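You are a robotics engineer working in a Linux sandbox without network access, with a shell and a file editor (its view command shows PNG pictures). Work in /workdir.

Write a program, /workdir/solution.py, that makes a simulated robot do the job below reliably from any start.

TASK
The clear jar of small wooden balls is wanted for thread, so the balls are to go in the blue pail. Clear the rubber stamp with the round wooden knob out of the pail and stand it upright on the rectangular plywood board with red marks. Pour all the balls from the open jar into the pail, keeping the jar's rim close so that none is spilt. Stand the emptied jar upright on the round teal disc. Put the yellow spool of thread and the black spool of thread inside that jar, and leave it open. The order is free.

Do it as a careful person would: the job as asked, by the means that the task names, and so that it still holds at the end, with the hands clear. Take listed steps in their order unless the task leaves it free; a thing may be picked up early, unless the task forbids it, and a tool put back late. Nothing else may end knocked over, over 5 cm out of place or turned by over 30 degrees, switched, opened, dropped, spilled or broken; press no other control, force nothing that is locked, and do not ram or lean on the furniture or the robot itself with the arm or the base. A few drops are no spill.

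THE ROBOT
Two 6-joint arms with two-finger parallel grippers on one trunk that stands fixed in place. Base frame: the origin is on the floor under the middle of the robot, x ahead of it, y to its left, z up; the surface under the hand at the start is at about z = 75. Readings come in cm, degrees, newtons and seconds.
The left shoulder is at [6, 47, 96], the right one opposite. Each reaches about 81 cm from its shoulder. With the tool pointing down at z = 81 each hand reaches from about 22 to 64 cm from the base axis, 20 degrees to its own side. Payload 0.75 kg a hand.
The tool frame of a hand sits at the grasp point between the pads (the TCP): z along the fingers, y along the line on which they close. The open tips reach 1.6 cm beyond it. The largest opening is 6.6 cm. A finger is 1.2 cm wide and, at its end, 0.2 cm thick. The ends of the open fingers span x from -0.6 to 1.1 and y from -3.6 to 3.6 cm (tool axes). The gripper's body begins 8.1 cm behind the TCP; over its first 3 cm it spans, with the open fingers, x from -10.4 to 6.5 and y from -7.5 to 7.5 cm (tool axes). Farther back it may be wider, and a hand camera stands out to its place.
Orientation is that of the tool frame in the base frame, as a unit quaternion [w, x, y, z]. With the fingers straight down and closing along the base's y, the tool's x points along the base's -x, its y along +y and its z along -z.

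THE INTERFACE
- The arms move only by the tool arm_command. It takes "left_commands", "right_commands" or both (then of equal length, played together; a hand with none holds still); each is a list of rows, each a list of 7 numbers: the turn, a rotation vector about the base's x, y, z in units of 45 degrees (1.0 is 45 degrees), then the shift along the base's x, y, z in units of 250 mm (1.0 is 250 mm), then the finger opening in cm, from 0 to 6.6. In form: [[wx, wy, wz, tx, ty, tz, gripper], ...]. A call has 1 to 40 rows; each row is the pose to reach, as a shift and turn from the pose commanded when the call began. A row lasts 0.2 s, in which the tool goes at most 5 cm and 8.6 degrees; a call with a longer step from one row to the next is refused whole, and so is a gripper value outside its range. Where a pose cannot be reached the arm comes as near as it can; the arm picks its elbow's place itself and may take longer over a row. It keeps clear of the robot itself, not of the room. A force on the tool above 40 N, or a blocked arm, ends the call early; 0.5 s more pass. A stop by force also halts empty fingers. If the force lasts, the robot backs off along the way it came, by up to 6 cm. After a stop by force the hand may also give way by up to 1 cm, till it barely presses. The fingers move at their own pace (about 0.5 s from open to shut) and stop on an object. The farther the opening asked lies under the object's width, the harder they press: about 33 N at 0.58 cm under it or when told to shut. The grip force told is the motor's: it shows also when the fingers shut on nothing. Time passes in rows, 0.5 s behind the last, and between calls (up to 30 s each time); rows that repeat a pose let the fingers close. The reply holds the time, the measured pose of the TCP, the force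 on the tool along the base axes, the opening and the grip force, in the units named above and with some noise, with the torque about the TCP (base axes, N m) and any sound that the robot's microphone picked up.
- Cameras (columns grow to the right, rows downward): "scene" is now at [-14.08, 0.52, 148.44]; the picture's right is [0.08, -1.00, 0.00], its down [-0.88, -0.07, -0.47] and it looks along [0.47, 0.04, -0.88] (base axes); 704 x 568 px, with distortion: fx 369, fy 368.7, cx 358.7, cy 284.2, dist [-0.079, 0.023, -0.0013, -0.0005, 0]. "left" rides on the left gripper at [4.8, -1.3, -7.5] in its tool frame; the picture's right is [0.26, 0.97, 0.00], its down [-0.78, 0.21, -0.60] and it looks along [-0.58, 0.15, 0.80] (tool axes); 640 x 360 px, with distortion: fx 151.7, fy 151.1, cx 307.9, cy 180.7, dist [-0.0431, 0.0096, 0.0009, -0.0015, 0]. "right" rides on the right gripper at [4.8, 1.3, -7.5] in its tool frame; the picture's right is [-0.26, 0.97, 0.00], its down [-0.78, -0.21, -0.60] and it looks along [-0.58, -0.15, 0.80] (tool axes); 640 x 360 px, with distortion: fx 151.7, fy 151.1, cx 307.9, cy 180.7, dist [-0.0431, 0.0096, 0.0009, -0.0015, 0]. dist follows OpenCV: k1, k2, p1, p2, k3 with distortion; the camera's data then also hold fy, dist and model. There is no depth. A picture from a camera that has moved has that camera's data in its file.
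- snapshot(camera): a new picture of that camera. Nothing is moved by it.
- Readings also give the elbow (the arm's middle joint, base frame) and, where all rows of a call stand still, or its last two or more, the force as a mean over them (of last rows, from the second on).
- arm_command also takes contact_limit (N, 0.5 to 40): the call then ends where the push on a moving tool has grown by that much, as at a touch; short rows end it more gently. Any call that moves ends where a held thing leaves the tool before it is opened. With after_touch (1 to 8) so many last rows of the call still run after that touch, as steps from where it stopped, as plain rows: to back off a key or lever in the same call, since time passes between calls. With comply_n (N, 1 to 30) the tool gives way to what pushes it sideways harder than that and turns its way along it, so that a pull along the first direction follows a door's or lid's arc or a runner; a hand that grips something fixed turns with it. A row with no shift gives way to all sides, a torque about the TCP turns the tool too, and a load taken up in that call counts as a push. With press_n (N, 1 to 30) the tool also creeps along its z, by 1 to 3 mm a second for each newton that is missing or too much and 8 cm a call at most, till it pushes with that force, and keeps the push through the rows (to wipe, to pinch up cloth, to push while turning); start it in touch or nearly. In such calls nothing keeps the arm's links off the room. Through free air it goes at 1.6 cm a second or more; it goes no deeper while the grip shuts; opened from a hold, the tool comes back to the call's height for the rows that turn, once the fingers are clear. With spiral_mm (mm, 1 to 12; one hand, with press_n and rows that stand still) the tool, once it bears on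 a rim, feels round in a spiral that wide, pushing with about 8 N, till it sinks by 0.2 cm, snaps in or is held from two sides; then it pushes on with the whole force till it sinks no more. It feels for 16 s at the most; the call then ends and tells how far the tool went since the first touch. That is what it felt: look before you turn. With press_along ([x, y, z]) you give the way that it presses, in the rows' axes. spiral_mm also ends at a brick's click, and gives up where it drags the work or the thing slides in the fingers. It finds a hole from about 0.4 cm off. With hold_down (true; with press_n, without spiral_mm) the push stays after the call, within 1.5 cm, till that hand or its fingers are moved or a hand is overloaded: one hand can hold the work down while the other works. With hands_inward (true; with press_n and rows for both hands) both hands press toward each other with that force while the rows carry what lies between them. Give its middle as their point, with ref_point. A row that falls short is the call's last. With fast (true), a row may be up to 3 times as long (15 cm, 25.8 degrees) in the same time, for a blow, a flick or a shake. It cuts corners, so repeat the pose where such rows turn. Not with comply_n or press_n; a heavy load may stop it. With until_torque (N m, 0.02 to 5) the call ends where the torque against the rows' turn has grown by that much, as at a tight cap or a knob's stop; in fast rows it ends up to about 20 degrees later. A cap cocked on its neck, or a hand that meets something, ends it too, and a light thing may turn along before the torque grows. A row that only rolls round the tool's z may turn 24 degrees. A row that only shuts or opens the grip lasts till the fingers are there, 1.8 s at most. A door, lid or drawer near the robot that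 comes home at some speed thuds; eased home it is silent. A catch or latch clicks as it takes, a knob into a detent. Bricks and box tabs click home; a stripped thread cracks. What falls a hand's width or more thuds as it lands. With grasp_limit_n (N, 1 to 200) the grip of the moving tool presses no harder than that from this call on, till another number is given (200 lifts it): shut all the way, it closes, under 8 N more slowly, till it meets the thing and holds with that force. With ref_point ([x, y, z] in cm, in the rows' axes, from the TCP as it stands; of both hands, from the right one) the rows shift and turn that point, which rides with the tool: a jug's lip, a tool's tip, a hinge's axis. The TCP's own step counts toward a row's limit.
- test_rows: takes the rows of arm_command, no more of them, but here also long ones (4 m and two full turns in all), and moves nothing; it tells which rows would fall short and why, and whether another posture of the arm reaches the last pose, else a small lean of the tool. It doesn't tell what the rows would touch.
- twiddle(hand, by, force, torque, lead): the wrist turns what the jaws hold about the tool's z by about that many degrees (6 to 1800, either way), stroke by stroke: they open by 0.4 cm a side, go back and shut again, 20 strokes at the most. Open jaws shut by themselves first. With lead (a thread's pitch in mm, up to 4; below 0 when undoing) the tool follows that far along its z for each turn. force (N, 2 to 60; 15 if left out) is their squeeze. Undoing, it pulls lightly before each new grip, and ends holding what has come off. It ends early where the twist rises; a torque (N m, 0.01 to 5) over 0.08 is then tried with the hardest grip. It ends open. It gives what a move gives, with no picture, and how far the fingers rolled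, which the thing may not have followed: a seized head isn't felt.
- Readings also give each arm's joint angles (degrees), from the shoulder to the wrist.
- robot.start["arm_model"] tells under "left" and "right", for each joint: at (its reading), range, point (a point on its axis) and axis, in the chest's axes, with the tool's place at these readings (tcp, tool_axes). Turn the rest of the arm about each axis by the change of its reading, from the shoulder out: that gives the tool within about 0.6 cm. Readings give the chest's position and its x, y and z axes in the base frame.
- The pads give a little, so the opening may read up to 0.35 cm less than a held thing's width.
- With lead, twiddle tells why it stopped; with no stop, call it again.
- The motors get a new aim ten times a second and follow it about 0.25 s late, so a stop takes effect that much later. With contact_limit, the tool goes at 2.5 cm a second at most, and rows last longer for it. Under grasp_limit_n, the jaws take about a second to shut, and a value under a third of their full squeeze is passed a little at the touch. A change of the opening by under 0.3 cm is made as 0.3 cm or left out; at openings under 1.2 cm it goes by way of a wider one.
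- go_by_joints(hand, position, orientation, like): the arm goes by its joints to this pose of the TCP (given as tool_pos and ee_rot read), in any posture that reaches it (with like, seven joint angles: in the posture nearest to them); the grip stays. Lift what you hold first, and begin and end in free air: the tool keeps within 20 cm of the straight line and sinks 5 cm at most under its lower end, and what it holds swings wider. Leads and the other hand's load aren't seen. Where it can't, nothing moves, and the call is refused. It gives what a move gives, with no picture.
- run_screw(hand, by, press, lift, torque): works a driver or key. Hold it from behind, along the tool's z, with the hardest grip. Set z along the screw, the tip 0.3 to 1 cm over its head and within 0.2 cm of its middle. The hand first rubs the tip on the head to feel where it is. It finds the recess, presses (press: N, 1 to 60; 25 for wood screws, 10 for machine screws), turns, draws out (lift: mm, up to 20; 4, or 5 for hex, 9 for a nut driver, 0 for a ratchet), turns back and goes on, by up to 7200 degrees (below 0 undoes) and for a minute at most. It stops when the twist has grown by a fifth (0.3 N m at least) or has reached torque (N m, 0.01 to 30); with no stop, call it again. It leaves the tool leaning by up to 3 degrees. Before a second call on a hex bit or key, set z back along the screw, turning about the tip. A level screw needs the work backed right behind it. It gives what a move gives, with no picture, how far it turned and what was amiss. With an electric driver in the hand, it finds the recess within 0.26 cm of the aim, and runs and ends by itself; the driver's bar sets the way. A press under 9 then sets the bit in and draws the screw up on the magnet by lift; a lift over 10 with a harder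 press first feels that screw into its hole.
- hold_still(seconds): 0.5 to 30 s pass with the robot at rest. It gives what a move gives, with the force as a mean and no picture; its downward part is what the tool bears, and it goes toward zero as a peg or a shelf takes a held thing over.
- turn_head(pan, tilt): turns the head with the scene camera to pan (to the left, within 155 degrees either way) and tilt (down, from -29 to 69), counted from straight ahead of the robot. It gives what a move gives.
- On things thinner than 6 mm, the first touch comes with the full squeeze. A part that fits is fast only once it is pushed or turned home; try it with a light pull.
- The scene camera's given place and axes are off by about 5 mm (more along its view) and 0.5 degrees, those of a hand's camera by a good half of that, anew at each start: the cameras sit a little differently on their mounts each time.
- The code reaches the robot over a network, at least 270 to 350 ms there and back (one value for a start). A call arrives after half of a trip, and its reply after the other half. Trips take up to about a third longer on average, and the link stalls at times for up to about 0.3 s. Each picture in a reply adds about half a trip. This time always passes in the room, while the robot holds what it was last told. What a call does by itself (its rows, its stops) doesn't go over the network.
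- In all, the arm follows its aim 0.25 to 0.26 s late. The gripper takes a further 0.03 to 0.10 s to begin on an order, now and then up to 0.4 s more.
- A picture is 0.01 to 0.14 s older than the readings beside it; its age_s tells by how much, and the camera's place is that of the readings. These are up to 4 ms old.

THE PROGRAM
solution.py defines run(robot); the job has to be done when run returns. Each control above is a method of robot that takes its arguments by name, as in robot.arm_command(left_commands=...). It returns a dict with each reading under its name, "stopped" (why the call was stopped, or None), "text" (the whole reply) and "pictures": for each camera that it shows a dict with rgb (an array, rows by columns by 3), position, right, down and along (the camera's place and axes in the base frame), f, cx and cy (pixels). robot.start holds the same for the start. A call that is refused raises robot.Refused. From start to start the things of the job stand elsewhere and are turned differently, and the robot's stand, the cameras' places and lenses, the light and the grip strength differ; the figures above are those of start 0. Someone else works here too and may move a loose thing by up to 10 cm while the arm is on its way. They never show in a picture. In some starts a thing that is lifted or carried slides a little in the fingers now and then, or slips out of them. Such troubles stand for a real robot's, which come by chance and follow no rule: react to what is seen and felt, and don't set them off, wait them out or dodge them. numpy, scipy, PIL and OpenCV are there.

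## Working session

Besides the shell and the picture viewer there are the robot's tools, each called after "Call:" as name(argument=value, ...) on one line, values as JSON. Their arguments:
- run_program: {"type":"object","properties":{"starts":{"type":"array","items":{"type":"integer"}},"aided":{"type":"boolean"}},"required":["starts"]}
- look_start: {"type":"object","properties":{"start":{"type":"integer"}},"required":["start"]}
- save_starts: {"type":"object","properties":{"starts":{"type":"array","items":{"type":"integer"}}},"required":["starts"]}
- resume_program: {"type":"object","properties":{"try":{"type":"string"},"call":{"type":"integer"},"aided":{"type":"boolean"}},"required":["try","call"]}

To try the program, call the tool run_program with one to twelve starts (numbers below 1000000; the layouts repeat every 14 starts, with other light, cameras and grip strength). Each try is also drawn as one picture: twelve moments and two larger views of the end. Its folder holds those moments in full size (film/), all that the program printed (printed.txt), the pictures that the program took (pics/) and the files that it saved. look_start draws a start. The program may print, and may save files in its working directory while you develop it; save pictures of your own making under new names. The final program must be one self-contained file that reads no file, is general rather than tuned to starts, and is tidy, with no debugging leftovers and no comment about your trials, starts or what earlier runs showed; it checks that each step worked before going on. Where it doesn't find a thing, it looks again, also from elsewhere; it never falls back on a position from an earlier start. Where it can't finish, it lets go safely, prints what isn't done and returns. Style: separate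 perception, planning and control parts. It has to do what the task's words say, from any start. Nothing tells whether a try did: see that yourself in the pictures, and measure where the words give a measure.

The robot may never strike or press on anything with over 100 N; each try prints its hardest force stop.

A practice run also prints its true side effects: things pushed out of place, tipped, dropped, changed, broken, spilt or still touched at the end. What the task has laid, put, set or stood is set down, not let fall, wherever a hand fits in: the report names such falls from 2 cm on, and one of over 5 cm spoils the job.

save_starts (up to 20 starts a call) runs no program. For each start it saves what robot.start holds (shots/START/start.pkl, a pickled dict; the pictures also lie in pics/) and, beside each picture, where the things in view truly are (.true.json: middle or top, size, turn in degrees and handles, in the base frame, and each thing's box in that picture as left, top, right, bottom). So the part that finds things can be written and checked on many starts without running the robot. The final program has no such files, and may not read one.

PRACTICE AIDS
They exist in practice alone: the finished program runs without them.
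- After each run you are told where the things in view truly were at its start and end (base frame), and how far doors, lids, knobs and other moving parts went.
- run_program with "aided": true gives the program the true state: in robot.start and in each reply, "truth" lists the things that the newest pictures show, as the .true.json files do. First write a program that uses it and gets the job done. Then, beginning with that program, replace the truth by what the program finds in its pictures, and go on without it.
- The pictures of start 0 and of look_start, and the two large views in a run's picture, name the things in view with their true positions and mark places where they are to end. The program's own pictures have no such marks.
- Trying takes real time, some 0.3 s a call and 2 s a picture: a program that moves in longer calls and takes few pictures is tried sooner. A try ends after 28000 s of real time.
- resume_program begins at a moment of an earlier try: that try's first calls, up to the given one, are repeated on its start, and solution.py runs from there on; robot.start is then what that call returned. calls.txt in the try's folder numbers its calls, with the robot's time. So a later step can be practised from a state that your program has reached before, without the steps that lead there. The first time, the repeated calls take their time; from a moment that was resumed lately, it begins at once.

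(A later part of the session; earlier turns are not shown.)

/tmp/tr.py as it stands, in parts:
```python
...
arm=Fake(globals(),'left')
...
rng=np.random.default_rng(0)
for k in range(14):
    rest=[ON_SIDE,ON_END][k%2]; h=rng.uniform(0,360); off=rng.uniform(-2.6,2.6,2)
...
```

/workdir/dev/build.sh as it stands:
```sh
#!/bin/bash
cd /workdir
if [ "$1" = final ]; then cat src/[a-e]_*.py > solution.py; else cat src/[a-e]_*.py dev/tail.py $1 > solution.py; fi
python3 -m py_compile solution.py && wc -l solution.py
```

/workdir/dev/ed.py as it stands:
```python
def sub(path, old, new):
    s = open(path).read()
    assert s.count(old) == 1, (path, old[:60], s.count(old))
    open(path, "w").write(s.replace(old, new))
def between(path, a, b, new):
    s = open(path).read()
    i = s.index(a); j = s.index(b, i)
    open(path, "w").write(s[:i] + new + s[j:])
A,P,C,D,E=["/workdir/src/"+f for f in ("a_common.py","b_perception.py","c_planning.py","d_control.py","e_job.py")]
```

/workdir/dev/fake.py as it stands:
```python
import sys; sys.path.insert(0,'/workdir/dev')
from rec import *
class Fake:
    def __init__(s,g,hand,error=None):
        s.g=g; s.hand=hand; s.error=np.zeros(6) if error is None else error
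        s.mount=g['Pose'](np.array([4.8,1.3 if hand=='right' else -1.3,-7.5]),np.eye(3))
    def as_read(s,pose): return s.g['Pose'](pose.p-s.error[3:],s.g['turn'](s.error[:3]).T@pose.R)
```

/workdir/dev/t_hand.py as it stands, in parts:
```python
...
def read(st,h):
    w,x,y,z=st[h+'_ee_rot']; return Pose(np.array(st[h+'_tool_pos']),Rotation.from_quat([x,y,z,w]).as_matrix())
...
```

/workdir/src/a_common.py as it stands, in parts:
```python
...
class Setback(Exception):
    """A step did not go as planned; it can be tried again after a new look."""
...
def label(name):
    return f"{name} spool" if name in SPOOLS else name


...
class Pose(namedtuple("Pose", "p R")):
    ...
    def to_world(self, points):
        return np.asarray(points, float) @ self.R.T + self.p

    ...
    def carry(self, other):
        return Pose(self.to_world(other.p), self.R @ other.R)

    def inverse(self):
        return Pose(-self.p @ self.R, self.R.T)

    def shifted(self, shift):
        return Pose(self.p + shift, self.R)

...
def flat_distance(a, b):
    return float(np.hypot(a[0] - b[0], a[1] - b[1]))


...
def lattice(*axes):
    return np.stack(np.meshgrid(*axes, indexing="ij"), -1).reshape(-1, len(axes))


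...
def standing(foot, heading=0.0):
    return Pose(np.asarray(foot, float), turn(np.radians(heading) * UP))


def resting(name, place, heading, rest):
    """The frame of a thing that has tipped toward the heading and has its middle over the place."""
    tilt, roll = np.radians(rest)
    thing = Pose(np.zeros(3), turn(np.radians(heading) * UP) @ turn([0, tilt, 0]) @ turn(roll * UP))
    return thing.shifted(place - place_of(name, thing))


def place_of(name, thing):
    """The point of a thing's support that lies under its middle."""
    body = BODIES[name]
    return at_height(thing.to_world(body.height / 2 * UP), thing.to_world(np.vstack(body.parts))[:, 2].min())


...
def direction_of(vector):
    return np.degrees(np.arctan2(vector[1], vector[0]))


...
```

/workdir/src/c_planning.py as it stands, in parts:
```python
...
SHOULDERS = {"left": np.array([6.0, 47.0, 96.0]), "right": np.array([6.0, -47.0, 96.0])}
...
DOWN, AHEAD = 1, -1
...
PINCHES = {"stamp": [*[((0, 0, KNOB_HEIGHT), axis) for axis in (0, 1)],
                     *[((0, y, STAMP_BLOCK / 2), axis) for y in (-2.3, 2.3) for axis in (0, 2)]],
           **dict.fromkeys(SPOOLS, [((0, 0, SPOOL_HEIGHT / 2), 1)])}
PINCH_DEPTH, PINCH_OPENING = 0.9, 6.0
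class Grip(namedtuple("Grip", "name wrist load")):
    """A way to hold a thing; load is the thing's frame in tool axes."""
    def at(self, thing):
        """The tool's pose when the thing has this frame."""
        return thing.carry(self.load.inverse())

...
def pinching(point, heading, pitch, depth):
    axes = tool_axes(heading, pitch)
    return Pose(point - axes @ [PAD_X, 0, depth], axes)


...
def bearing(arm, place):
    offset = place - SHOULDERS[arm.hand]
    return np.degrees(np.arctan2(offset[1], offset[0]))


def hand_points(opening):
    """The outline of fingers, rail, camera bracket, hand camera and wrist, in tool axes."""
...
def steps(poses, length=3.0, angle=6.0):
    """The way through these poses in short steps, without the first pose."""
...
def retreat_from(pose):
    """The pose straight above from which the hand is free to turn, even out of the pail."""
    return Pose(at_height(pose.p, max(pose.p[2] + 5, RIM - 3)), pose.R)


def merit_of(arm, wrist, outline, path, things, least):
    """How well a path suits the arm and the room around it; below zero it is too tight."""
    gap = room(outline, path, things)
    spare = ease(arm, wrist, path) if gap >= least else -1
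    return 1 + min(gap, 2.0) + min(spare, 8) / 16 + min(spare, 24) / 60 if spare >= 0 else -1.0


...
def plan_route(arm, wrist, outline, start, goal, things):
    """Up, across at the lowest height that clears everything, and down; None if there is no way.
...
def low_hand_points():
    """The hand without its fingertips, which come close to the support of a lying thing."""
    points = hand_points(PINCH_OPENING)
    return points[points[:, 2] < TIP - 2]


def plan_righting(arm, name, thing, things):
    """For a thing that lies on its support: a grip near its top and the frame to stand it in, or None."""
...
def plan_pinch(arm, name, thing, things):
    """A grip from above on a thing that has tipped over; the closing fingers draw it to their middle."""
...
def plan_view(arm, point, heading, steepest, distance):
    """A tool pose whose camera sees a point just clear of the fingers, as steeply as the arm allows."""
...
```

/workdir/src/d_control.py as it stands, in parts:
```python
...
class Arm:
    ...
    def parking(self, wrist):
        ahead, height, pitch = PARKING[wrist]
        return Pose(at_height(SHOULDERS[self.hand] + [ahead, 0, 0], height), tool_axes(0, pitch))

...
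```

```bash
cd /workdir && python3 - <<'EOF'
import sys; sys.path.insert(0,'/workdir/dev')
from ed import *
between(C,"def plan_pinch(","def plan_view(",'''def plan_pinches(arm, name, thing, things):
    """Grips from above on a tipped thing, the best first; the closing fingers draw it to their middle."""
    outline, options = low_hand_points(), []

    def option(point, heading, skew, pitch, aside):
        pose = pinching(point, heading + skew, pitch, PINCH_DEPTH)
        pose = pose.shifted(aside * pose.R[:, 1])
        merit = merit_of(arm, DOWN, outline, [pose, *steps([pose, retreat_from(pose)])], things, -0.3)
        return merit - abs(skew) / 100 - abs(aside) / 4, pose

    variants = lattice((0, -15, 15, -30, 30), (90, 80, 70, 64, 58, 52), (0, -0.5, 0.5, -1, 1))
    for site, axis in PINCHES[name]:
        if abs(thing.R[2, axis]) < 0.4 and site[1] * thing.R[2, 1] > -1:
            for heading in direction_of(thing.R[:, axis]) + np.array([-90, 90]):
                options.append(max((option(thing.to_world(site), heading, *variant) for variant in variants),
                                   key=lambda option: option[0]))
    return [Grip(name, DOWN, pose.inverse().carry(thing))
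            for merit, pose in sorted(options, key=lambda option: -option[0]) if merit >= 0]


def plan_relaying(arm, name, thing, free_places, things):
    """A grip on a tipped thing, and a frame to lay it down in from which it can be stood up."""
    places = sorted(free_places, key=lambda place: abs(flat_distance(place, SHOULDERS[arm.hand]) - 36))[:24:2]
    centred = thing.shifted(-place_of(name, thing))
    for grip in plan_pinches(arm, name, thing, things):
        outline = np.vstack([hand_points(PINCH_OPENING), grip.outline()])
        start = retreat_from(grip.at(thing))
        if not plan_route(arm, DOWN, outline, start, arm.parking(DOWN), things):
            continue
        for place in places:
            for heading in bearing(arm, place) + np.array([90, -90, 70, -70, 110, -110]):
                goal = standing(place, heading - direction_of(thing.R[:, 2])).carry(centred)
                end = grip.at(goal)
                if (merit_of(arm, DOWN, low_hand_points(), [end, retreat_from(end)], things, 1.2) > 2.5
                        and all(plan_righting(arm, name, resting(name, place, heading + skew, ON_SIDE), things)
                                for skew in (0, -15, 15))
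                        and plan_route(arm, DOWN, outline, start, retreat_from(end), things)):
                    return grip, goal
    raise Setback(f"the {label(name)} lies where the hand cannot stand it up")


''')
s=open('/workdir/dev/fake.py').read()
s+="    def parking(s,wrist): return s.g['Arm'].parking(s,wrist)\n"
open('/workdir/dev/fake.py','w').write(s)
EOF
sed -i 's/for k in range(14)/for k in range(30)/' /tmp/tr.py; python3 /tmp/tr.py; dev/build.sh
```

```text
83 [[ 29.8  44.8]
 [-44.8  33.9]] [ 28. -46.] [54. 44.]
(90, 0) 229 [-1.2 -2.4] site [-0.9  2.2  1.4] pitch 64 head -41 room 0.6 goal [40. 36. 75.] 92 (130, (0, 0)) 3.2s
(109, 90) 6 [1.6 2.1] site [-1.   0.9  5.9] pitch 58 head 21 room 0.7 goal [40. 36. 75.] 72 (130, (19, 0)) 4.6s
(90, 0) 218 [1.2 0.2] site [-0.9 -0.   6.2] pitch 70 head -127 room 0.3 goal [40. 36. 75.] -108 (130, (0, 0)) 2.5s
(109, 90) 337 [ 1.6 -2.6] site [0.  3.2 0.6] pitch 70 head -98 room 1.2 goal [40. 36. 75.] 72 (130, (19, 0)) 0.6s
(90, 0) 309 [-2.4  1.2] site [-0.9  0.5  6.1] pitch 80 head -21 room -0.2 goal [40. 36. 75.] 72 (130, (0, 0)) 0.7s
(109, 90) 63 [1.9 0.2] site [-0.1  3.4  1.1] pitch 70 head -42 room 1.1 goal [40. 36. 75.] 72 (130, (19, 0)) 0.6s
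(90, 0) 108 [-0.4 -2.5] site [-0.9 -0.5  6.3] pitch 80 head -42 room -0.3 goal [40. 36. 75.] 72 (130, (0, 0)) 0.6s
(109, 90) 45 [0.9 0.8] site [-0.   3.1  0.5] pitch 80 head -135 room 0.9 goal [40. 36. 75.] 72 (130, (19, 0)) 2.1s
(90, 0) 222 [-0.6  2.6] site [-0.9  0.9  6.7] pitch 70 head -168 room -0.0 goal [40. 36. 75.] -108 (130, (0, 0)) 4.5s
(109, 90) 353 [1.  0.8] site [0.1 3.4 1.1] pitch 80 head 83 room 0.8 goal [40. 36. 75.] 52 (130, (19, 0)) 8.7s
(90, 0) 248 [-0.6 -1.9] site [-0.9  0.   6. ] pitch 58 head -112 room 0.6 goal [40. 36. 75.] -108 (130, (0, 0)) 2.6s
(109, 90) 260 [ 0.1 -1. ] site [0.1 3.5 1.6] pitch 80 head -10 room 1.0 goal [40. 36. 75.] -108 (130, (19, 0)) 75.9s
(90, 0) 175 [2.  2.3] site [-0.9 -2.5  1.9] pitch 52 head 55 room 0.1 goal [40. 36. 75.] 72 (130, (0, 0)) 1.8s
(109, 90) 129 [ 0.4 -0.9] site [0.5 3.2 0.8] pitch 70 head -66 room 1.6 goal [40. 36. 75.] 72 (130, (19, 0)) 0.6s
(90, 0) 214 [-0.8 -0.6] site [-0.9  0.   6.1] pitch 64 head -146 room 0.4 goal [40. 36. 75.] -108 (130, (0, 0)) 3.8s
(109, 90) 320 [-1.4  0.6] site [0.5 0.9 5.9] pitch 70 head -40 room -0.3 goal [40. 36. 75.] 72 (130, (19, 0)) 7.5s
(90, 0) 30 [1.7 1.5] site [-0.9 -0.5  6. ] pitch 58 head 30 room 0.7 goal [40. 36. 75.] 72 (130, (0, 0)) 1.6s
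(109, 90) 86 [ 2.  -2.3] site [1.  3.1 0.5] pitch 64 head -79 room 1.3 goal [40. 36. 75.] 72 (130, (19, 0)) 0.5s
(90, 0) 121 [-1.8 -0.3] site [-0.9  2.1  1. ] pitch 58 head -119 room 0.7 goal [40. 36. 75.] 72 (130, (0, 0)) 0.6s
(109, 90) 287 [-1.4 -2.3] site [0.  3.2 0.6] pitch 70 head -163 room 1.0 goal [40. 36. 75.] 92 (130, (19, 0)) 6.1s
(90, 0) 146 [-1.6 -2.1] site [-0.9  2.   1.1] pitch 52 head -94 room -0.1 goal [40. 36. 75.] 72 (130, (0, 0)) 5.1s
(109, 90) 209 [-1.   0.9] site [0.5 0.9 5.9] pitch 64 head -166 room 0.7 goal [40. 36. 75.] -108 (130, (19, 0)) 9.4s
(90, 0) 72 [ 2.3 -0.7] site [-0.9  0.5  6.3] pitch 64 head 42 room 0.4 goal [40. 36. 75.] 72 (130, (0, 0)) 1.8s
(109, 90) 38 [0.7 2.2] site [-1.   3.1  0.5] pitch 80 head -142 room 0.9 goal [40. 36. 75.] 72 (130, (19, 0)) 2.1s
(90, 0) 159 [ 2.4 -0. ] the stamp lies where the hand cannot stand it up 0.6s
(109, 90) 153 [0.6 2.6] site [0.  3.2 0.6] pitch 70 head 33 room 1.5 goal [40. 36. 75.] 72 (130, (19, 0)) 1.8s
(90, 0) 342 [-0.2  1.3] site [-0.9 -1.   6.2] pitch 70 head -18 room 0.3 goal [40. 36. 75.] 72 (130, (0, 0)) 0.7s
(109, 90) 179 [0.2 1.5] site [0.  3.2 0.6] pitch 70 head 29 room 1.3 goal [40. 36. 75.] 72 (130, (19, 0)) 1.8s
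(90, 0) 149 [1.2 1.1] site [-0.9 -2.6  1.9] pitch 58 head 29 room 0.2 goal [40. 36. 75.] 72 (130, (0, 0)) 5.5s
(109, 90) 336 [-2.   1.2] the stamp lies where the hand cannot stand it up 4.5s
1694 solution.py
```

Call:
resume_program(try="012_start0", call=19)

```text
start 0: the program ran to its end; ended at 420 s after 210 calls; force stops 0; side effects: none; picture: runs/013_start0/film.png
truly, at the start (base frame, cm): price stamp middle [33.3, 2.9, 79.3], turned 14.0 degrees; plywood offcut middle [38.2, 24.9, 75.3], turned -58.0 degrees; craft ball jar middle [44.6, -37.4, 79.0], turned 88.0 degrees; slop pail middle [33.3, 2.9, 83.5], turned 14.0 degrees; teal wooden round middle [40.1, -15.0, 75.2], turned 83.0 degrees; thread spool middle [29.7, -14.0, 77.1], turned 68.0 degrees; thread spool middle [37.5, -30.6, 77.1], turned -92.0 degrees; craft ball jar lid middle [35.0, -38.0, 75.6], turned -90.0 degrees
truly, at the end (base frame, cm): price stamp middle [37.9, 25.0, 79.5], turned 28.0 degrees; plywood offcut middle [38.2, 24.9, 75.3], turned -58.0 degrees; craft ball jar middle [39.5, -14.6, 79.5], turned 134.0 degrees; slop pail middle [33.2, 3.0, 83.5], turned 14.0 degrees; teal wooden round middle [40.1, -15.0, 75.3], turned 83.0 degrees; thread spool middle [39.7, -14.7, 78.0], turned 95.0 degrees; thread spool middle [39.4, -14.9, 82.3], turned -76.0 degrees; craft ball jar lid middle [35.0, -38.0, 75.6], turned -90.0 degrees; battery box lid middle [52.3, 45.5, 76.9], turned to -0.0 degrees (shut 0.0, open 150.0); fairy light switch middle [52.2, 41.6, 77.0], slid to 0.0 (shut 0.0, open 0.6); fairy light battery box middle [52.5, 44.7, 75.9], turned -90.0 degrees; white marker cap middle [53.2, -41.3, 75.8], turned 2.0 degrees
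truly, parts that move: battery box lid turns from 0 (shut) to 150 (open) degrees: -0 at the start, -0 to -0 on the way, -0 at the end; fairy light switch slides from 0 (shut) to 6 (open) mm: 0 at the start, 0 to 0 on the way, 0 at the end; heat tool switch slides from 0 (shut) to 6 (open) mm: 0 at the start, 0 to 0 on the way, 0 at the end; decoupage glue bottle flip lid turns from 0 (shut) to 165 (open) degrees: -0 at the start, -0 to -0 on the way, -0 at the end; brown paint bottle flip lid turns from 0 (shut) to 165 (open) degrees: -0 at the start, -0 to -0 on the way, -0 at the end
Setback: the stamp slipped out of the fingers.
The job is done.
calls 210 real 826 s cpu 56 s
```

```bash
cd /workdir && cut -c1-200 runs/013_start0/trace.txt | sed -n 1,130p
```

```text
#1  snapshot left
#2  snapshot right
#3 t40  r turn_head -> [ 29.98 -47.09 112.01] F[-1.  0. -1.] w6.6
#4 work/look_around/head_view snapshot scene
   . things {'pail': [33.2, 3.6], 'board': [37.9, 25.9], 'disc': [40.3, -14.2], 'jar': [44.8, -36.8], 'yellow': [29.8, -13.3], 'black': [37.7, -29.7]} unseen set() []
#5 t45 clear_stamp/seek_stamp/travel l 17 rows d[  4.12 -40.45 -10.8 ] g6.6 -> [ 33.56   5.67 100.89] F[ 10. -17.   4.] w6.57
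#6 clear_stamp/seek_stamp/look snapshot left
   . located [1.78 0.58 1.7 ] [0.83 0.76 0.22] matches 49 
   . rim [33.27  3.8  92.77] 0.5565293 [33.24  3.55 75.  ]
   . sight stamp 0.7639655954039891 (array([30.41,  2.82, 75.2 ]), -150, (109, 90))
   . raise [42. 42. 75.] False -93.09853044419701 80.0 [0.   3.23 0.75]
#7 t64 raise_up/take/travel l 20 rows d[-2.23 -2.74 -8.54] g6.0 -> [31.27  3.08 93.78] F[ 3. -6.  6.] w5.97
#8 t66 raise_up/take/settle l 3 rows d[-0.02 -0.07 -3.66] g6.0 -> [31.22  3.02 90.03] F[ 3. -6.  6.] w5.97
#9 raise_up/take/look snapshot left
   . sight stamp 0.8329473702701619 (array([30.68,  2.61, 75.  ]), -147, (109, 90))
#10 t68 raise_up/take/settle l 3 rows d[ 0.31 -0.3  -4.87] g6.0 -> [31.56  2.61 85.27] F[ 2. -6.  6.] w5.97
#11 raise_up/take/look snapshot left
   . sight stamp 0.8417331550774863 (array([30.78,  2.5 , 75.4 ]), -147, (109, 90))
#12 t70 raise_up/take/settle l 2 rows d[ 0.05  0.06 -3.49] g6.0 -> [31.48  2.7  81.86] F[ 3. -6.  6.] w5.97
#13 t71 take/grasp/set_opening l 2 rows d[0. 0. 0.] g0.0 -> [31.48  2.67 81.77] F[-0.  2.  6.] w2.91
#14 t74 raise_up/take/withdraw l 5 rows d[0.   0.   7.18] g0.0 -> [31.01  3.38 86.5 ] F[-7.  8. -2.] w0.0 stopped in row 5 (left hand): the held thing left the tool; the commanded pose is now the meas
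#15 t75 take/withdraw/check_hold r hold_still -> [ 29.98 -47.09 112.01] F[-0. -1.  0.] w6.6
Setback: the stamp slipped out of the fingers.
#16 t76 work/recover/withdraw l 3 rows d[0. 0. 5.] g0.0 -> [30.95  3.45 89.88] F[-3.  3. -9.] w0.0
#17 t83 look_around/park/travel l 22 rows d[-1.16 27.97 19.99] g0.0 -> [ 30.41  30.56 112.03] F[10. -8.  9.] w0.0
#18 t86 look_around/park/travel l 10 rows d[-1.24 15.68 -0.08] g0.0 -> [ 29.22  46.4  112.18] F[11. -0.  8.] w0.0
#19 work/look_around/head_view snapshot scene
   . things {'pail': [33.2, 3.5], 'board': [37.9, 25.9], 'disc': [40.3, -14.2], 'jar': [44.8, -36.8], 'yellow': [29.8, -13.3], 'black': [37.7, -29.7], 'stamp': [31.9, 4.0]} unseen {'stamp'} []
#20 t92 clear_stamp/seek_stamp/travel l 16 rows d[  3.42 -41.6   -9.81] g6.6 -> [ 32.44   4.97 101.76] F[  7. -10.   4.] w6.57
#21 clear_stamp/seek_stamp/look snapshot left
   . located [1.75 0.37 1.71] [0.81 0.78 0.06] matches 44 
   . rim [33.31  3.83 92.6 ] 0.62114453 [33.22  3.54 75.  ]
   . sight stamp 0.7470155535292932 (array([30.28,  4.44, 75.6 ]), -150, (109, 90))
   . raise [42. 42. 75.] False -124.0089633888384 80.00000000000001 [0.8  3.39 1.21]
#22 t115 raise_up/take/travel l 22 rows d[-1.28 -1.33  0.  ] g6.0 -> [ 30.96   3.83 102.03] F[-15.  23. -11.] w5.97
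#23 t116 raise_up/take/travel l 3 rows d[ 0.16 -0.15 -9.52] g6.0 -> [31.08  3.75 91.49] F[ 14. -19.   1.] w5.97
#24 t117 raise_up/take/settle l 1 rows d[ 0.04 -0.07 -0.98] g6.0 -> [31.04  3.74 90.06] F[ 13. -22.  -0.] w5.97
#25 raise_up/take/look snapshot left
   . sight stamp 0.82287340673082 (array([30.6 ,  4.05, 74.6 ]), -150, (109, 90))
#26 t119 raise_up/take/settle l 3 rows d[ 0.35 -0.45 -5.07] g6.0 -> [31.47  3.08 87.  ] F[ 4. -5.  6.] w5.97
#27 t120 raise_up/take/settle l 2 rows d[-0.04  0.22 -2.09] g6.0 -> [31.28  3.5  84.52] F[-9. 12.  3.] w5.97
#28 raise_up/take/look snapshot left
   . sight stamp 0.8057037829775608 (array([30.34,  4.04, 75.  ]), -147, (109, 90))
#29 t122 raise_up/take/settle l 2 rows d[-0.16 -0.25 -3.16] g6.0 -> [31.44  3.15 81.75] F[ 4. -4.  4.] w6.0
#30 t124 raise_up/take/settle l 1 rows d[-0.26  0.14 -0.44] g6.0 -> [31.15  3.33 81.  ] F[ 5. -6.  4.] w5.97
#31 t124 raise_up/take/settle l 1 rows d[ 0.03 -0.04  0.31] g6.0 -> [31.11  3.36 80.97] F[ 1. -1.  1.] w5.97
#32 t126 raise_up/take/settle l 1 rows d[ 0.07 -0.07  0.34] g6.0 -> [30.96  3.52 81.  ] F[-3.  4. -2.] w5.97
#33 t127 raise_up/take/settle l 1 rows d[ 0.22 -0.23  0.31] g6.0 -> [31.03  3.46 81.06] F[-9. 13. -0.] w5.97
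#34 t128 take/grasp/set_opening l 2 rows d[0. 0. 0.] g0.0 -> [31.06  3.38 81.16] F[-3.  5.  0.] w2.94
#35 t130 raise_up/take/withdraw l 5 rows d[0.   0.   7.38] g0.0 -> [30.99  3.31 87.  ] F[-3.  3. -8.] w2.94
#36 t135 clear_stamp/raise_up/travel l 21 rows d[11.13 39.12  1.54] g0.0 -> [42.35 41.96 91.38] F[3. 1. 5.] w2.88
#37 t137 set_down/sink/settle l 4 rows d[-0.23  0.47 -6.42] g0.0 -> [42.29 42.36 84.81] F[ 4. -1.  6.] w2.88
#38 t138 raise_up/set_down/sink l 1 rows d[-0.17  0.07 -1.65] g0.0 -> [42.11 42.47 83.2 ] F[ 4. -1.  6.] w2.88
#39 t139 raise_up/set_down/sink l 1 rows d[ 0.01 -0.04 -0.35] g0.0 -> [42.13 42.47 82.88] F[ 4. -1.  5.] w2.88
#40 t140 raise_up/set_down/sink l 1 rows d[-0.01 -0.04 -0.35] g0.0 -> [42.13 42.45 82.5 ] F[5. 0. 5.] w2.88
#41 t141 raise_up/set_down/sink l 1 rows d[-0.01 -0.02 -0.35] g0.0 -> [42.12 42.46 82.19] F[5. 1. 5.] w2.88
#42 t142 raise_up/set_down/sink l 1 rows d[ 0.   -0.03 -0.35] g0.0 -> [41.99 42.36 81.79] F[ 1. -0.  5.] w2.88
#43 t143 raise_up/set_down/sink l 1 rows d[ 0.13  0.07 -0.35] g0.0 -> [42.2  42.41 81.53] F[ 4. -1.  5.] w2.88
#44 t144 raise_up/set_down/sink l 1 rows d[-0.08  0.02 -0.35] g0.0 -> [42.16 42.47 81.14] F[3. 0. 6.] w2.88
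#45 t145 raise_up/set_down/sink l 1 rows d[-0.04 -0.04 -0.35] g0.0 -> [42.15 42.48 80.81] F[4. 0. 5.] w2.88
#46 t146 raise_up/set_down/sink l 1 rows d[-0.03 -0.05 -0.35] g0.0 -> [42.12 42.44 80.64] F[ 7.  0. 12.] w2.88
#47 t147 raise_up/set_down/sink l 1 rows d[ 0.   -0.01 -0.35] g0.0 -> [42.11 42.4  80.61] F[-4.  2. 14.] w2.88
#48 t148 raise_up/set_down/sink l 1 rows d[ 0.01  0.03 -0.35] g0.0 -> [42.12 42.36 80.58] F[-5.  2. 24.] w2.88
#49 t149 raise_up/set_down/sink l 1 rows d[ 0.    0.07 -0.35] g0.0 -> [42.18 42.31 80.53] F[-4.  0. 28.] w2.88
#50 t151 set_down/release/set_opening l 2 rows d[0. 0. 0.] g6.6 -> [42.15 42.31 80.17] F[-1. -0. -0.] w6.6
#51 t153 raise_up/set_down/withdraw l 5 rows d[0.   0.   8.37] g6.6 -> [41.34 42.47 86.2 ] F[-2. -1. -9.] w6.6
#52 t158 look_around/park/travel l 22 rows d[-7.73  2.38 25.34] g6.6 -> [ 34.75  44.85 112.46] F[13. -1.  9.] w6.6
#53 t161 look_around/park/travel l 9 rows d[-5.56  1.37 -0.92] g6.6 -> [ 29.2   46.17 111.82] F[10.  1.  9.] w6.6
#54 work/look_around/head_view snapshot scene
   . things {'pail': [33.3, 3.5], 'board': [37.9, 25.9], 'disc': [40.3, -14.2], 'jar': [44.8, -36.8], 'yellow': [29.8, -13.3], 'black': [37.7, -29.7], 'stamp': [42.0, 42.0]} unseen {'stamp'} []
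#55 t165 clear_stamp/seek_stamp/travel l 10 rows d[ 12.74  -3.76 -16.51] g6.6 -> [41.42 42.58 95.94] F[ 2. -1.  7.] w6.6
#56 clear_stamp/seek_stamp/look snapshot left
   . located [1.15 2.58 1.31] [-0.    0.94  0.29] matches 18 
   . sight stamp 0.6609693175512871 (array([41.13, 42.33, 76.  ]), -117, (109, 90))
   . raise [41.13 42.33 75.  ] True -114.84760701212112 130.0 [0.   0.73 6.8 ]
#57 t174 raise_up/take/travel l 22 rows d[-1.58 -3.77 -2.67] g6.0 -> [39.97 38.57 93.23] F[ 3. -2.  6.] w6.0
#58 t175 raise_up/take/travel l 2 rows d[-0.19  0.16 -5.48] g6.0 -> [39.78 38.77 87.67] F[ 4. -2.  5.] w6.0
#59 t176 raise_up/take/settle l 2 rows d[ 0.   -0.04 -1.92] g6.0 -> [39.88 38.66 85.74] F[ 4. -2.  5.] w6.0
#60 raise_up/take/look snapshot left
   . sight stamp 0.7064477253269098 (array([40.68, 42.27, 74.  ]), -117, (109, 90))
#61 t178 raise_up/take/settle l 4 rows d[-0.53 -0.01 -5.75] g6.0 -> [39.26 38.73 79.89] F[0. 1. 4.] w6.0
#62 raise_up/take/look snapshot left
   . sight stamp 0.5083008104645654 (array([41.22, 42.65, 74.4 ]), -117, (109, 90))
#63 t180 raise_up/take/settle l 3 rows d[ 0.66  0.3  -3.66] g6.0 -> [39.32 39.22 76.08] F[-11.   4.  10.] w6.0
#64 t182 raise_up/take/settle l 1 rows d[ 0.55 -0.17  0.07] g6.0 -> [39.54 39.14 76.11] F[-16.   1.  14.] w6.09
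#65 t182 raise_up/take/settle l 1 rows d[ 0.33 -0.09  0.04] g6.0 -> [39.83 39.08 76.14] F[-14.   0.  14.] w6.09
#66 t184 take/grasp/set_opening l 2 rows d[0. 0. 0.] g0.0 -> [40.37 38.95 76.15] F[-5.  2.  5.] w2.91
#67 t187 raise_up/take/withdraw l 7 rows d[ 0.    0.   11.96] g0.0 -> [40.31 39.12 86.9 ] F[ -2.   2. -10.] w2.79
#68 t191 clear_stamp/raise_up/travel l 18 rows d[0.75 2.02 1.21] g0.0 -> [41.16 40.78 89.03] F[-14.  -3.   1.] w2.79
#69 t192 set_down/sink/settle l 2 rows d[-0.1   0.36 -3.26] g0.0 -> [41.25 41.04 86.24] F[-1. -0.  4.] w2.79
#70 t193 set_down/sink/settle l 1 rows d[-0.19  0.1  -0.47] g0.0 -> [41.15 41.16 85.73] F[ 0. -0.  4.] w2.79
#71 t194 raise_up/set_down/sink l 2 rows d[-0.09 -0.02 -1.76] g0.0 -> [41.12 41.24 84.01] F[5. 1. 5.] w2.79
#72 t196 raise_up/set_down/sink l 1 rows d[-0.06 -0.1  -0.35] g0.0 -> [41.1  41.24 83.63] F[5. 1. 5.] w2.79
#73 t196 raise_up/set_down/sink l 1 rows d[-0.04 -0.1  -0.35] g0.0 -> [41.05 41.23 83.26] F[5. 3. 5.] w2.79
#74 t198 raise_up/set_down/sink l 1 rows d[ 0.01 -0.09 -0.35] g0.0 -> [40.91 41.06 82.73] F[-5. -0.  3.] w2.79
#75 t199 raise_up/set_down/sink l 1 rows d[ 0.15  0.08 -0.35] g0.0 -> [40.84 41.03 82.41] F[-14.  -3.   4.] w2.79
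#76 t200 raise_up/set_down/sink l 1 rows d[ 0.22  0.11 -0.35] g0.0 -> [41.03 41.13 82.04] F[-8. -1.  4.] w2.79
#77 t201 raise_up/set_down/sink l 1 rows d[ 0.03  0.01 -0.35] g0.0 -> [41.1  41.14 81.98] F[-9. -0. 10.] w2.79
#78 t202 raise_up/set_down/sink l 1 rows d[-0.04 -0.   -0.35] g0.0 -> [41.29 41.1  81.86] F[-10.  -0.  13.] w2.76
#79 t203 raise_up/set_down/sink l 1 rows d[-0.23  0.04 -0.35] g0.0 -> [41.33 41.12 81.74] F[-10.  -1.  14.] w2.7
#80 t204 raise_up/set_down/sink l 1 rows d[-0.27  0.02 -0.35] g0.0 -> [41.35 41.14 81.71] F[-2.  3. 17.] w2.67
#81 t206 set_down/release/set_opening l 2 rows d[0. 0. 0.] g6.6 -> [41.35 41.14 81.73] F[ 2.  1. -0.] w6.57
#82 t208 raise_up/set_down/withdraw l 4 rows d[0.   0.   6.38] g6.6 -> [40.56 41.25 85.91] F[ 5.  2. -8.] w6.57
#83 t213 look_around/park/travel l 22 rows d[-7.04  3.21 25.2 ] g6.6 -> [ 34.25  44.57 111.82] F[12.  3.  6.] w6.57
#84 t216 look_around/park/travel l 8 rows d[-4.25  1.49 -0.71] g6.6 -> [ 30.02  46.   111.34] F[12.  2.  8.] w6.57
#85 work/look_around/head_view snapshot scene
   . things {'pail': [33.3, 3.5], 'board': [37.9, 25.9], 'disc': [40.3, -14.2], 'jar': [44.8, -36.8], 'yellow': [29.8, -13.3], 'black': [37.7, -29.7], 'stamp': [41.1, 42.3]} unseen {'stamp'} []
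#86 t220 clear_stamp/seek_stamp/travel l 10 rows d[ 11.86  -3.41 -16.46] g6.6 -> [41.34 42.42 95.43] F[ 3. -0.  6.] w6.57
#87 clear_stamp/seek_stamp/look snapshot left
   . located [1.42 2.92 1.36] [-0.12  1.01  0.85] matches 20 
   . sight stamp 0.763255346448774 (array([40.08, 43.7 , 76.4 ]), 0, (0, 0))
#88 t224 clear_stamp/take/settle l 4 rows d[-0.94  0.28 -3.61] g5.4 -> [40.05 42.84 91.21] F[-13.   2.  -3.] w5.37
#89 t225 clear_stamp/take/settle l 1 rows d[ 0.3  -0.16  0.48] g5.4 -> [40.33 42.73 91.46] F[-11.   2.  -4.] w5.37
#90 clear_stamp/take/look snapshot left
   . sight stamp 0.7467898771343128 (array([40.3 , 43.65, 74.6 ]), 0, (0, 0))
#91 t228 clear_stamp/take/settle l 4 rows d[ 0.29 -0.01 -5.97] g5.4 -> [41.12 42.65 86.16] F[ 3. -2.  6.] w5.37
#92 t228 clear_stamp/take/settle l 1 rows d[-0.54 -0.02 -0.67] g5.4 -> [40.63 42.71 85.46] F[ 3. -0.  7.] w5.37
#93 clear_stamp/take/look snapshot left
   . sight stamp 0.7483694479899389 (array([40.48, 43.79, 75.  ]), 0, (0, 0))
#94 t230 clear_stamp/take/settle l 2 rows d[ 0.22  0.08 -3.12] g5.4 -> [40.73 42.64 82.47] F[ 5. -1.  6.] w5.37
#95 t231 clear_stamp/take/settle l 1 rows d[ 0.03  0.13 -0.18] g5.4 -> [40.59 42.87 82.04] F[0. 2. 5.] w5.37
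#96 t232 clear_stamp/take/settle l 1 rows d[ 0.17 -0.1   0.25] g5.4 -> [40.61 42.78 82.05] F[-2.  1.  3.] w5.37
#97 t233 clear_stamp/take/settle l 1 rows d[ 0.15 -0.01  0.24] g5.4 -> [40.61 42.68 82.05] F[-5.  0. -0.] w5.37
#98 t234 clear_stamp/take/settle l 1 rows d[0.15 0.09 0.24] g5.4 -> [40.64 42.74 82.04] F[-5. -0. -5.] w5.37
#99 t236 take/grasp/set_opening l 2 rows d[0. 0. 0.] g0.0 -> [40.69 42.84 82.09] F[-5. -1. -0.] w2.97
#100 t238 clear_stamp/take/withdraw l 5 rows d[0.   0.   7.06] g0.0 -> [40.61 42.9  88.51] F[ -2.   1. -10.] w2.97
#101 t240 clear_stamp/stand_stamp/travel l 9 rows d[ -2.56 -18.04   5.18] g0.0 -> [38.44 25.14 94.64] F[-12.   8.  -4.] w2.97
#102 clear_stamp/stand_stamp/look snapshot left
   . located [1.75 0.07 1.03] [ 0.11  1.19 -0.29] matches 35 
#103 stand_stamp/check_unmoved/head_view snapshot scene
```

View /workdir/runs/013_start0/film.png

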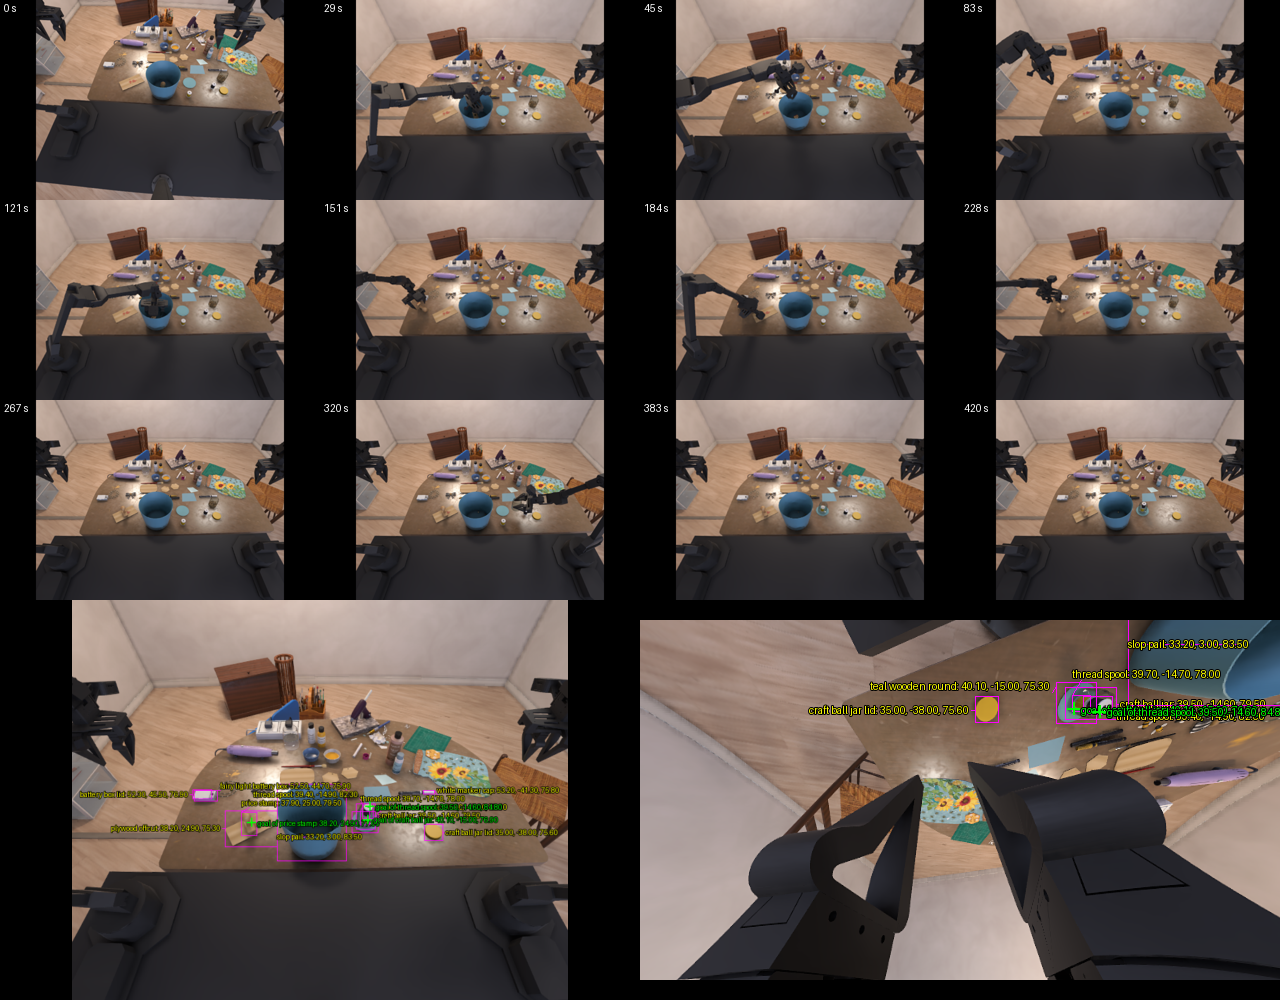

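```bash
cd /workdir && cat runs/0*/printed.txt | grep -i "setback\|slip\|not done" | sed 's/[0-9.-]\+//g' | cut -c1-110 | sort | uniq -c | sort -rn | head -40; cut -c1-190 runs/013_start0/trace.txt | sed -n 130,300p | grep -v "sink\|settle"
```

```text
     29 Setback: balls stay in the jar
     18 Setback: the jar is no longer where it was
     13 Setback: the black spool lies where the hand cannot take it
     10 Setback: there is no room for the hand with the jar
      9 Setback: the pail is no longer where it was
      7 Setback: there is no free way for the hand
      7 Not done: pouring the balls into the pail; standing the jar on the disc; putting the yellow spool in the jar; 
      6 Setback: the stamp is no longer where it was
      6 Setback: the spool is no longer where it was
      5 Setback: the stamp slipped out of the fingers
      5 Setback: the stamp lies where the hand cannot take it
      4 Setback: there is no room for the hand with the yellow
      4 Setback: the stamp is not where it was
      4 Setback: the fingers did not take the stamp
      3 Setback: the yellow spool is not in the jar
      3 Setback: the jar has slid in the fingers
      2 Setback: there is no room for the hand with the black
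      2 Setback: the stamp does not stand on the board
      2 Setback: the black spool is not in the jar
      2 Setback: the black spool is no longer where it was
      2 Not done: standing the stamp on the board; pouring the balls into the pail; standing the jar on the disc; putt
      2 Not done: putting the black spool in the jar
      2 <run_path>Setback: there is no free way for the hand
      2     raise Setback("there is no free way for the hand")
      1 Setback: there is no room for the hand with the stamp
      1 Setback: the yellow spool is no longer where it was
      1 Setback: the stamp meets something on its way down
      1 Setback: the left hand was stopped (stopped in row  (left hand): the held thing left the tool; the commanded p
      1 Setback: the jar slipped out of the fingers
      1 Setback: the disc is no longer where it was
      1 <run_path>Setback: the right hand was stopped (stopped in row  (right hand): the force on the tool passed its 
      1     raise Setback(f"the {selfhand} hand was stopped ({reply['stopped']})")
#103 stand_stamp/check_unmoved/head_view snapshot scene
#117 t259 set_down/release/set_opening l 2 rows d[0. 0. 0.] g6.6 -> [37.95 24.51 82.77] F[ 2.  1. -0.] w6.57
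#118 t260 stand_stamp/set_down/withdraw l 4 rows d[0.   0.   6.52] g6.6 -> [37.07 25.29 86.73] F[-2.  2. -9.] w6.57
#119 clear_stamp/stand_stamp/look snapshot left
   . sight stamp 0.5227889898807158 (array([37.63, 26.1 , 75.8 ]), 0, (0, 0))
   . board [38.   25.95 75.6 ] [37.85 25.9  75.6 ]
#120 t266 look_around/park/travel l 16 rows d[-7.11 20.49 25.71] g6.6 -> [ 31.04  45.41 113.65] F[12. -3.  8.] w6.57
#121 work/look_around/head_view snapshot scene
   . things {'pail': [33.3, 3.5], 'board': [37.9, 25.8], 'disc': [40.3, -14.2], 'jar': [44.8, -36.8], 'yellow': [29.8, -13.3], 'black': [37.7, -29.7], 'stamp': [37.5, 26.0]} unseen {'stamp'}
#122 t271 empty_jar/take_jar/bend_wrist r go_by_joints -> [ 44.08 -47.02 101.97] F[ 2. -2.  9.] w6.6
#123 t275 empty_jar/take_jar/travel r 12 rows d[ -6.62   6.84 -14.26] g6.6 -> [ 37.35 -40.24  87.65] F[4. 2. 8.] w6.6
#124 empty_jar/take_jar/look snapshot right
   . located [ 0.7  -0.13  2.38] [ 0.53  0.87 -0.11] matches 24 
   . jar [ 45.44 -36.87  75.  ] 0.13245253685193184
#127 empty_jar/take_jar/look snapshot right
   . jar [ 45.31 -37.07  75.  ] 0.1658616065979004
#129 empty_jar/take_jar/look snapshot right
   . jar [ 45.33 -37.12  75.  ] 0.16073252206825347
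#132 t284 take_jar/grasp/set_opening r 2 rows d[0. 0. 0.] g0.0 -> [ 45.41 -37.67  79.93] F[-10.  -2.   6.] w5.4
#133 t286 empty_jar/take_jar/withdraw r 3 rows d[0. 0. 5.] g0.0 -> [ 45.55 -37.72  83.95] F[  9.   1. -14.] w5.4
#134 t290 empty_jar/pour/travel r 19 rows d[-11.54  41.96  17.21] g0.0 -> [ 34.27   4.13 101.42] F[ -3. -15.   2.] w5.37
#135 t295 work/empty_jar/pour r 19 rows d[-3.36  0.59 -2.74] g0.0 -> [30.77  4.78 97.  ] F[-3. -5. -6.] w5.37
#136 empty_jar/pour/look snapshot right
   . rim [33.83  3.84 91.99] 0.49809545 [33.25  3.53 75.  ]
#137 t298 empty_jar/pour/tip_out r 7 rows d[ 1.81 -0.37  0.36] g0.0 -> [32.64  4.75 97.42] F[ 5. 17. -4.] w5.37
#138 t303 empty_jar/pour/tip_out r 21 rows d[-2.19 -4.09  0.71] g0.0 -> [ 30.66   0.5  100.38] F[3. 3. 7.] w5.37
#139 t305 empty_jar/pour/tip_out r 7 rows d[ 0.91  0.96 -0.9 ] g0.0 -> [31.19  1.22 97.07] F[ -1.  -2. -10.] w5.37
#140 pour/tip_out/look snapshot right
   . balls 0.0
#141 t308 empty_jar/pour/tip_out r 8 rows d[1.33 3.25 2.23] g0.0 -> [ 32.55   4.52 100.79] F[ -4. -15.  -2.] w5.37
#142 t313 work/empty_jar/pour r 22 rows d[ 0.67 -0.01  2.28] g0.0 -> [ 33.32   4.93 103.93] F[0. 3. 6.] w5.37
#143 t315 work/empty_jar/pour r 3 rows d[ 0.69 -0.69 -0.78] g0.0 -> [ 33.99   4.21 103.14] F[1. 4. 6.] w5.37
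#144 t318 empty_jar/stand_jar/travel r 14 rows d[  3.78 -26.08 -16.27] g0.0 -> [ 38.03 -22.01  87.33] F[4. 2. 6.] w5.37
#145 empty_jar/stand_jar/look snapshot right
   . located [ 0.7  -0.13  2.38] [ 0.53  0.87 -0.09] matches 11 FAILED
   . disc [ 41.13 -14.34  75.5 ] [ 40.3  -14.16  75.5 ]
#146 stand_jar/check_unmoved/head_view snapshot scene
#147 t321 work/empty_jar/stand_jar r 3 rows d[ 2.37  7.62 -1.24] g0.0 -> [ 39.87 -14.63  85.49] F[-11.  -7.   4.] w5.37
#160 t336 set_down/release/set_opening r 2 rows d[0. 0. 0.] g6.6 -> [ 40.59 -14.27  80.71] F[ 1.  0. -0.] w6.57
#161 t337 stand_jar/set_down/withdraw r 4 rows d[-1.45 -5.04  2.91] g6.6 -> [ 38.66 -19.44  81.38] F[ 10.   5. -11.] w6.57
#162 t342 look_around/park/travel r 21 rows d[  4.81 -28.43  20.71] g6.6 -> [ 43.69 -47.85 103.49] F[ 2. -1.  9.] w6.57
#163 work/look_around/head_view snapshot scene
   . thread [np.float64(0.0), np.float64(0.0)]
   . things {'pail': [33.3, 3.5], 'board': [37.9, 25.8], 'disc': [40.3, -14.1], 'yellow': [29.8, -13.3], 'black': [37.7, -29.7], 'stamp': [37.5, 26.0], 'jar': [39.9, -13.9]} unseen {'stamp'}
#164 t347 work/stow/bend_wrist r go_by_joints -> [ 29.65 -47.84 111.18] F[  0.   1. -10.] w6.57
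#165 t352 stow/take/travel r 18 rows d[ -0.33  33.7  -21.03] g4.8 -> [ 29.19 -14.15  91.12] F[1. 2. 6.] w4.77
#167 stow/take/look snapshot right
   . located [-0.29 -1.28  1.18] [ 0.46  1.08 -0.28] matches 17 
   . sight yellow 0.921633389700825 (array([ 29.94, -13.31,  74.93]), 0, (0, 0))
#169 stow/take/look snapshot right
   . sight yellow 0.8836252776285012 (array([ 29.98, -13.29,  74.97]), 0, (0, 0))
#171 t359 take/grasp/set_opening r 2 rows d[0. 0. 0.] g0.0 -> [ 29.66 -14.35  80.18] F[ 0.  6. 10.] w2.64
#172 t361 stow/take/withdraw r 6 rows d[0. 0. 9.] g0.0 -> [ 29.36 -15.01  87.4 ] F[ -2.  -1. -10.] w2.64
#173 t363 stow/put_in_jar/travel r 8 rows d[10.95 -1.14  6.66] g0.0 -> [ 40.26 -15.79  95.07] F[-13. -10.  -3.] w2.64
#174 put_in_jar/look_at_jar/look snapshot right
   . located [-0.4  -1.22  0.93] [ 0.33  1.01 -0.26] matches 66 
   . jar [ 40.01 -13.98  75.5 ] 0.1717961276019061 [ 39.94 -13.91  75.5 ]
#176 put_in_jar/look_at_jar/look snapshot right
   . located [-0.4  -1.    1.08] [ 0.39  1.   -0.19] matches 43 
   . jar [ 40.01 -13.98  75.5 ] 0.18123190453711976 [ 40.01 -13.98  75.5 ]
   . rests False [ 40.21 -13.95  85.21]
#185 t378 put_in_jar/release/set_opening r 2 rows d[0. 0. 0.] g3.2 -> [ 39.83 -14.95  85.38] F[2. 0. 2.] w3.24
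#186 t379 stow/put_in_jar/withdraw r 3 rows d[0. 0. 5.] g3.2 -> [ 39.29 -15.41  88.33] F[-1. -2. -9.] w3.24
#187 t383 look_around/park/travel r 18 rows d[ -9.68 -32.59  23.86] g3.2 -> [ 30.66 -47.48 114.07] F[12.  1.  8.] w3.24
#188 work/look_around/head_view snapshot scene
   . thread [np.float64(2.6034279174614188), np.float64(0.0)]
   . things {'pail': [33.2, 3.5], 'board': [37.9, 25.8], 'disc': [40.3, -14.1], 'black': [37.7, -29.7], 'stamp': [37.5, 26.0], 'jar': [39.8, -13.8]} unseen {'stamp'} ['balls', 'jar', 'stamp'
#189 t389 stow/take/travel r 14 rows d[  6.89  16.89 -23.88] g4.8 -> [ 37.07 -30.51  90.67] F[3. 0. 7.] w4.74
#191 stow/take/look snapshot right
   . located [-0.97 -1.1   0.93] [ 0.68  0.95 -0.3 ] matches 22 
   . sight black 0.910814731925105 (array([ 37.96, -29.83,  75.  ]), 0, (0, 0))
#193 stow/take/look snapshot right
   . sight black 0.9147491754071477 (array([ 37.98, -29.87,  74.9 ]), 0, (0, 0))
#195 t396 take/grasp/set_opening r 2 rows d[0. 0. 0.] g0.0 -> [ 37.45 -30.8   80.09] F[-3. -0.  5.] w2.64
#196 t398 stow/take/withdraw r 6 rows d[0.   0.   9.11] g0.0 -> [ 37.05 -31.06  87.64] F[-2. -1. -9.] w2.64
#197 t401 stow/put_in_jar/travel r 8 rows d[ 2.86 15.12  6.44] g0.0 -> [ 40.18 -15.95  95.15] F[-10. -11.  -1.] w2.64
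#198 put_in_jar/look_at_jar/look snapshot right
   . located [-0.34 -0.86  1.  ] [ 0.46  0.98 -0.09] matches 69 
   . jar [ 39.83 -13.95  75.5 ] 0.15109748225058278 [ 39.76 -13.84  75.5 ]
#200 put_in_jar/look_at_jar/look snapshot right
   . located [-0.73 -0.71  1.  ] [ 0.59  0.96 -0.13] matches 69 
   . jar [ 39.83 -14.02  75.5 ] 0.1864851474761963 [ 39.83 -13.95  75.5 ]
   . rests False [ 39.85 -14.1   85.34]
#207 t414 put_in_jar/release/set_opening r 2 rows d[0. 0. 0.] g3.2 -> [ 39.27 -15.06  85.47] F[-0. -1.  0.] w3.24
#208 t415 stow/put_in_jar/withdraw r 3 rows d[0. 0. 5.] g3.2 -> [ 39.03 -15.29  88.5 ] F[-1. -2. -9.] w3.24
#209 t420 look_around/park/travel r 18 rows d[ -9.62 -32.67  23.63] g3.2 -> [ 30.35 -47.47 113.91] F[11.  1.  9.] w3.24
#210 work/look_around/head_view snapshot scene
   . thread [np.float64(2.6089357588993427), np.float64(3.710486412656843)]
   . things {'pail': [33.2, 3.5], 'board': [37.9, 25.8], 'disc': [40.3, -14.1], 'stamp': [37.5, 26.0], 'jar': [39.9, -13.9]} unseen {'stamp'} ['balls', 'black', 'jar', 'stamp', 'yellow']
The job is done.
calls 210 real 826 s cpu 56 s
```

```bash
cd /workdir && grep -l "jar slipped" runs/0*/printed.txt; f=$(grep -l "jar slipped" runs/0*/printed.txt | head -1); d=$(dirname $f); grep -n -B12 -A6 "jar slipped" $d/trace.txt | cut -c1-230; grep -l "jar has slid" runs/0*/printed.txt;  grep -l "stamp slipped" runs/0*/printed.txt
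```

```text
runs/009_start0/printed.txt
72-#54 t84 empty_jar/pour/tip_out r 7 rows d[0.49 1.3  0.47] g0.0 -> [31.25  6.2  98.97] F[ -4. -17.   0.] w4.41
73-#55 pour/tip_out/look snapshot right
74-   . rim2 [32.21  5.21 92.12] 0.6137953
75-#56 t90 empty_jar/pour/tip_out r 21 rows d[-2.68 -4.06 -1.29] g0.0 -> [28.93  2.46 98.49] F[2. 4. 6.] w4.41
76-#57 pour/tip_out/look snapshot right
77-#58 t92 empty_jar/pour/tip_out r 3 rows d[1.57 1.27 0.99] g0.0 -> [30.03  3.49 96.91] F[ -2.  -1. -10.] w4.41
78-#59 pour/tip_out/look snapshot right
79-   . balls 0.0
80-#60 t94 empty_jar/pour/tip_out r 8 rows d[1.11 2.88 2.45] g0.0 -> [ 31.21   6.36 100.95] F[ -6. -15.  -2.] w4.41
81-#61 t100 attempt/empty_jar/pour r 22 rows d[ 2.56 -2.03  2.07] g0.0 -> [ 33.9    4.79 102.93] F[ 3. 10.  1.] w4.41
82-#62 t101 attempt/empty_jar/pour r 3 rows d[ 0.78 -0.86  0.2 ] g0.0 -> [ 34.67   3.98 103.4 ] F[3. 8. 3.] w4.41
83-#63 t105 empty_jar/stand_jar/travel r 14 rows d[  1.04 -24.62 -16.69] g0.0 -> [ 35.7  -21.03  97.02] F[-1. -1. -4.] w0.0 stopped in row 12 (right hand): the held thing left the tool; the commanded pose is now the measured one h
84:Setback: the jar slipped out of the fingers.
85-#64 t108 look_around/park/travel r 13 rows d[  7.91 -26.73   5.05] g0.0 -> [ 43.4  -47.65 101.97] F[-11.   0.   4.] w0.0
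86-#65 empty_jar/look_around/head_view snapshot scene
87-   . things {'pail': [31.8, 5.0], 'board': [37.9, 25.9], 'disc': [40.3, -14.2], 'yellow': [29.1, -12.1], 'black': [38.1, -30.2], 'stamp': [38.0, 26.0], 'jar': [34.4, 24.0]}
88-Setback: there is no room for the hand with the jar.
89-#66 empty_jar/look_around/head_view snapshot scene
90-   . things {'pail': [31.8, 5.0], 'board': [37.9, 25.9], 'disc': [40.3, -14.1], 'yellow': [29.1, -12.1], 'black': [38.1, -30.2], 'stamp': [38.0, 26.0], 'jar': [34.0, 24.8]}
runs/011_start11/printed.txt
runs/011_start14/printed.txt
runs/011_start19/printed.txt
runs/009_start8/printed.txt
runs/010_start14/printed.txt
runs/010_start19/printed.txt
runs/012_start0/printed.txt
runs/013_start0/printed.txt
```

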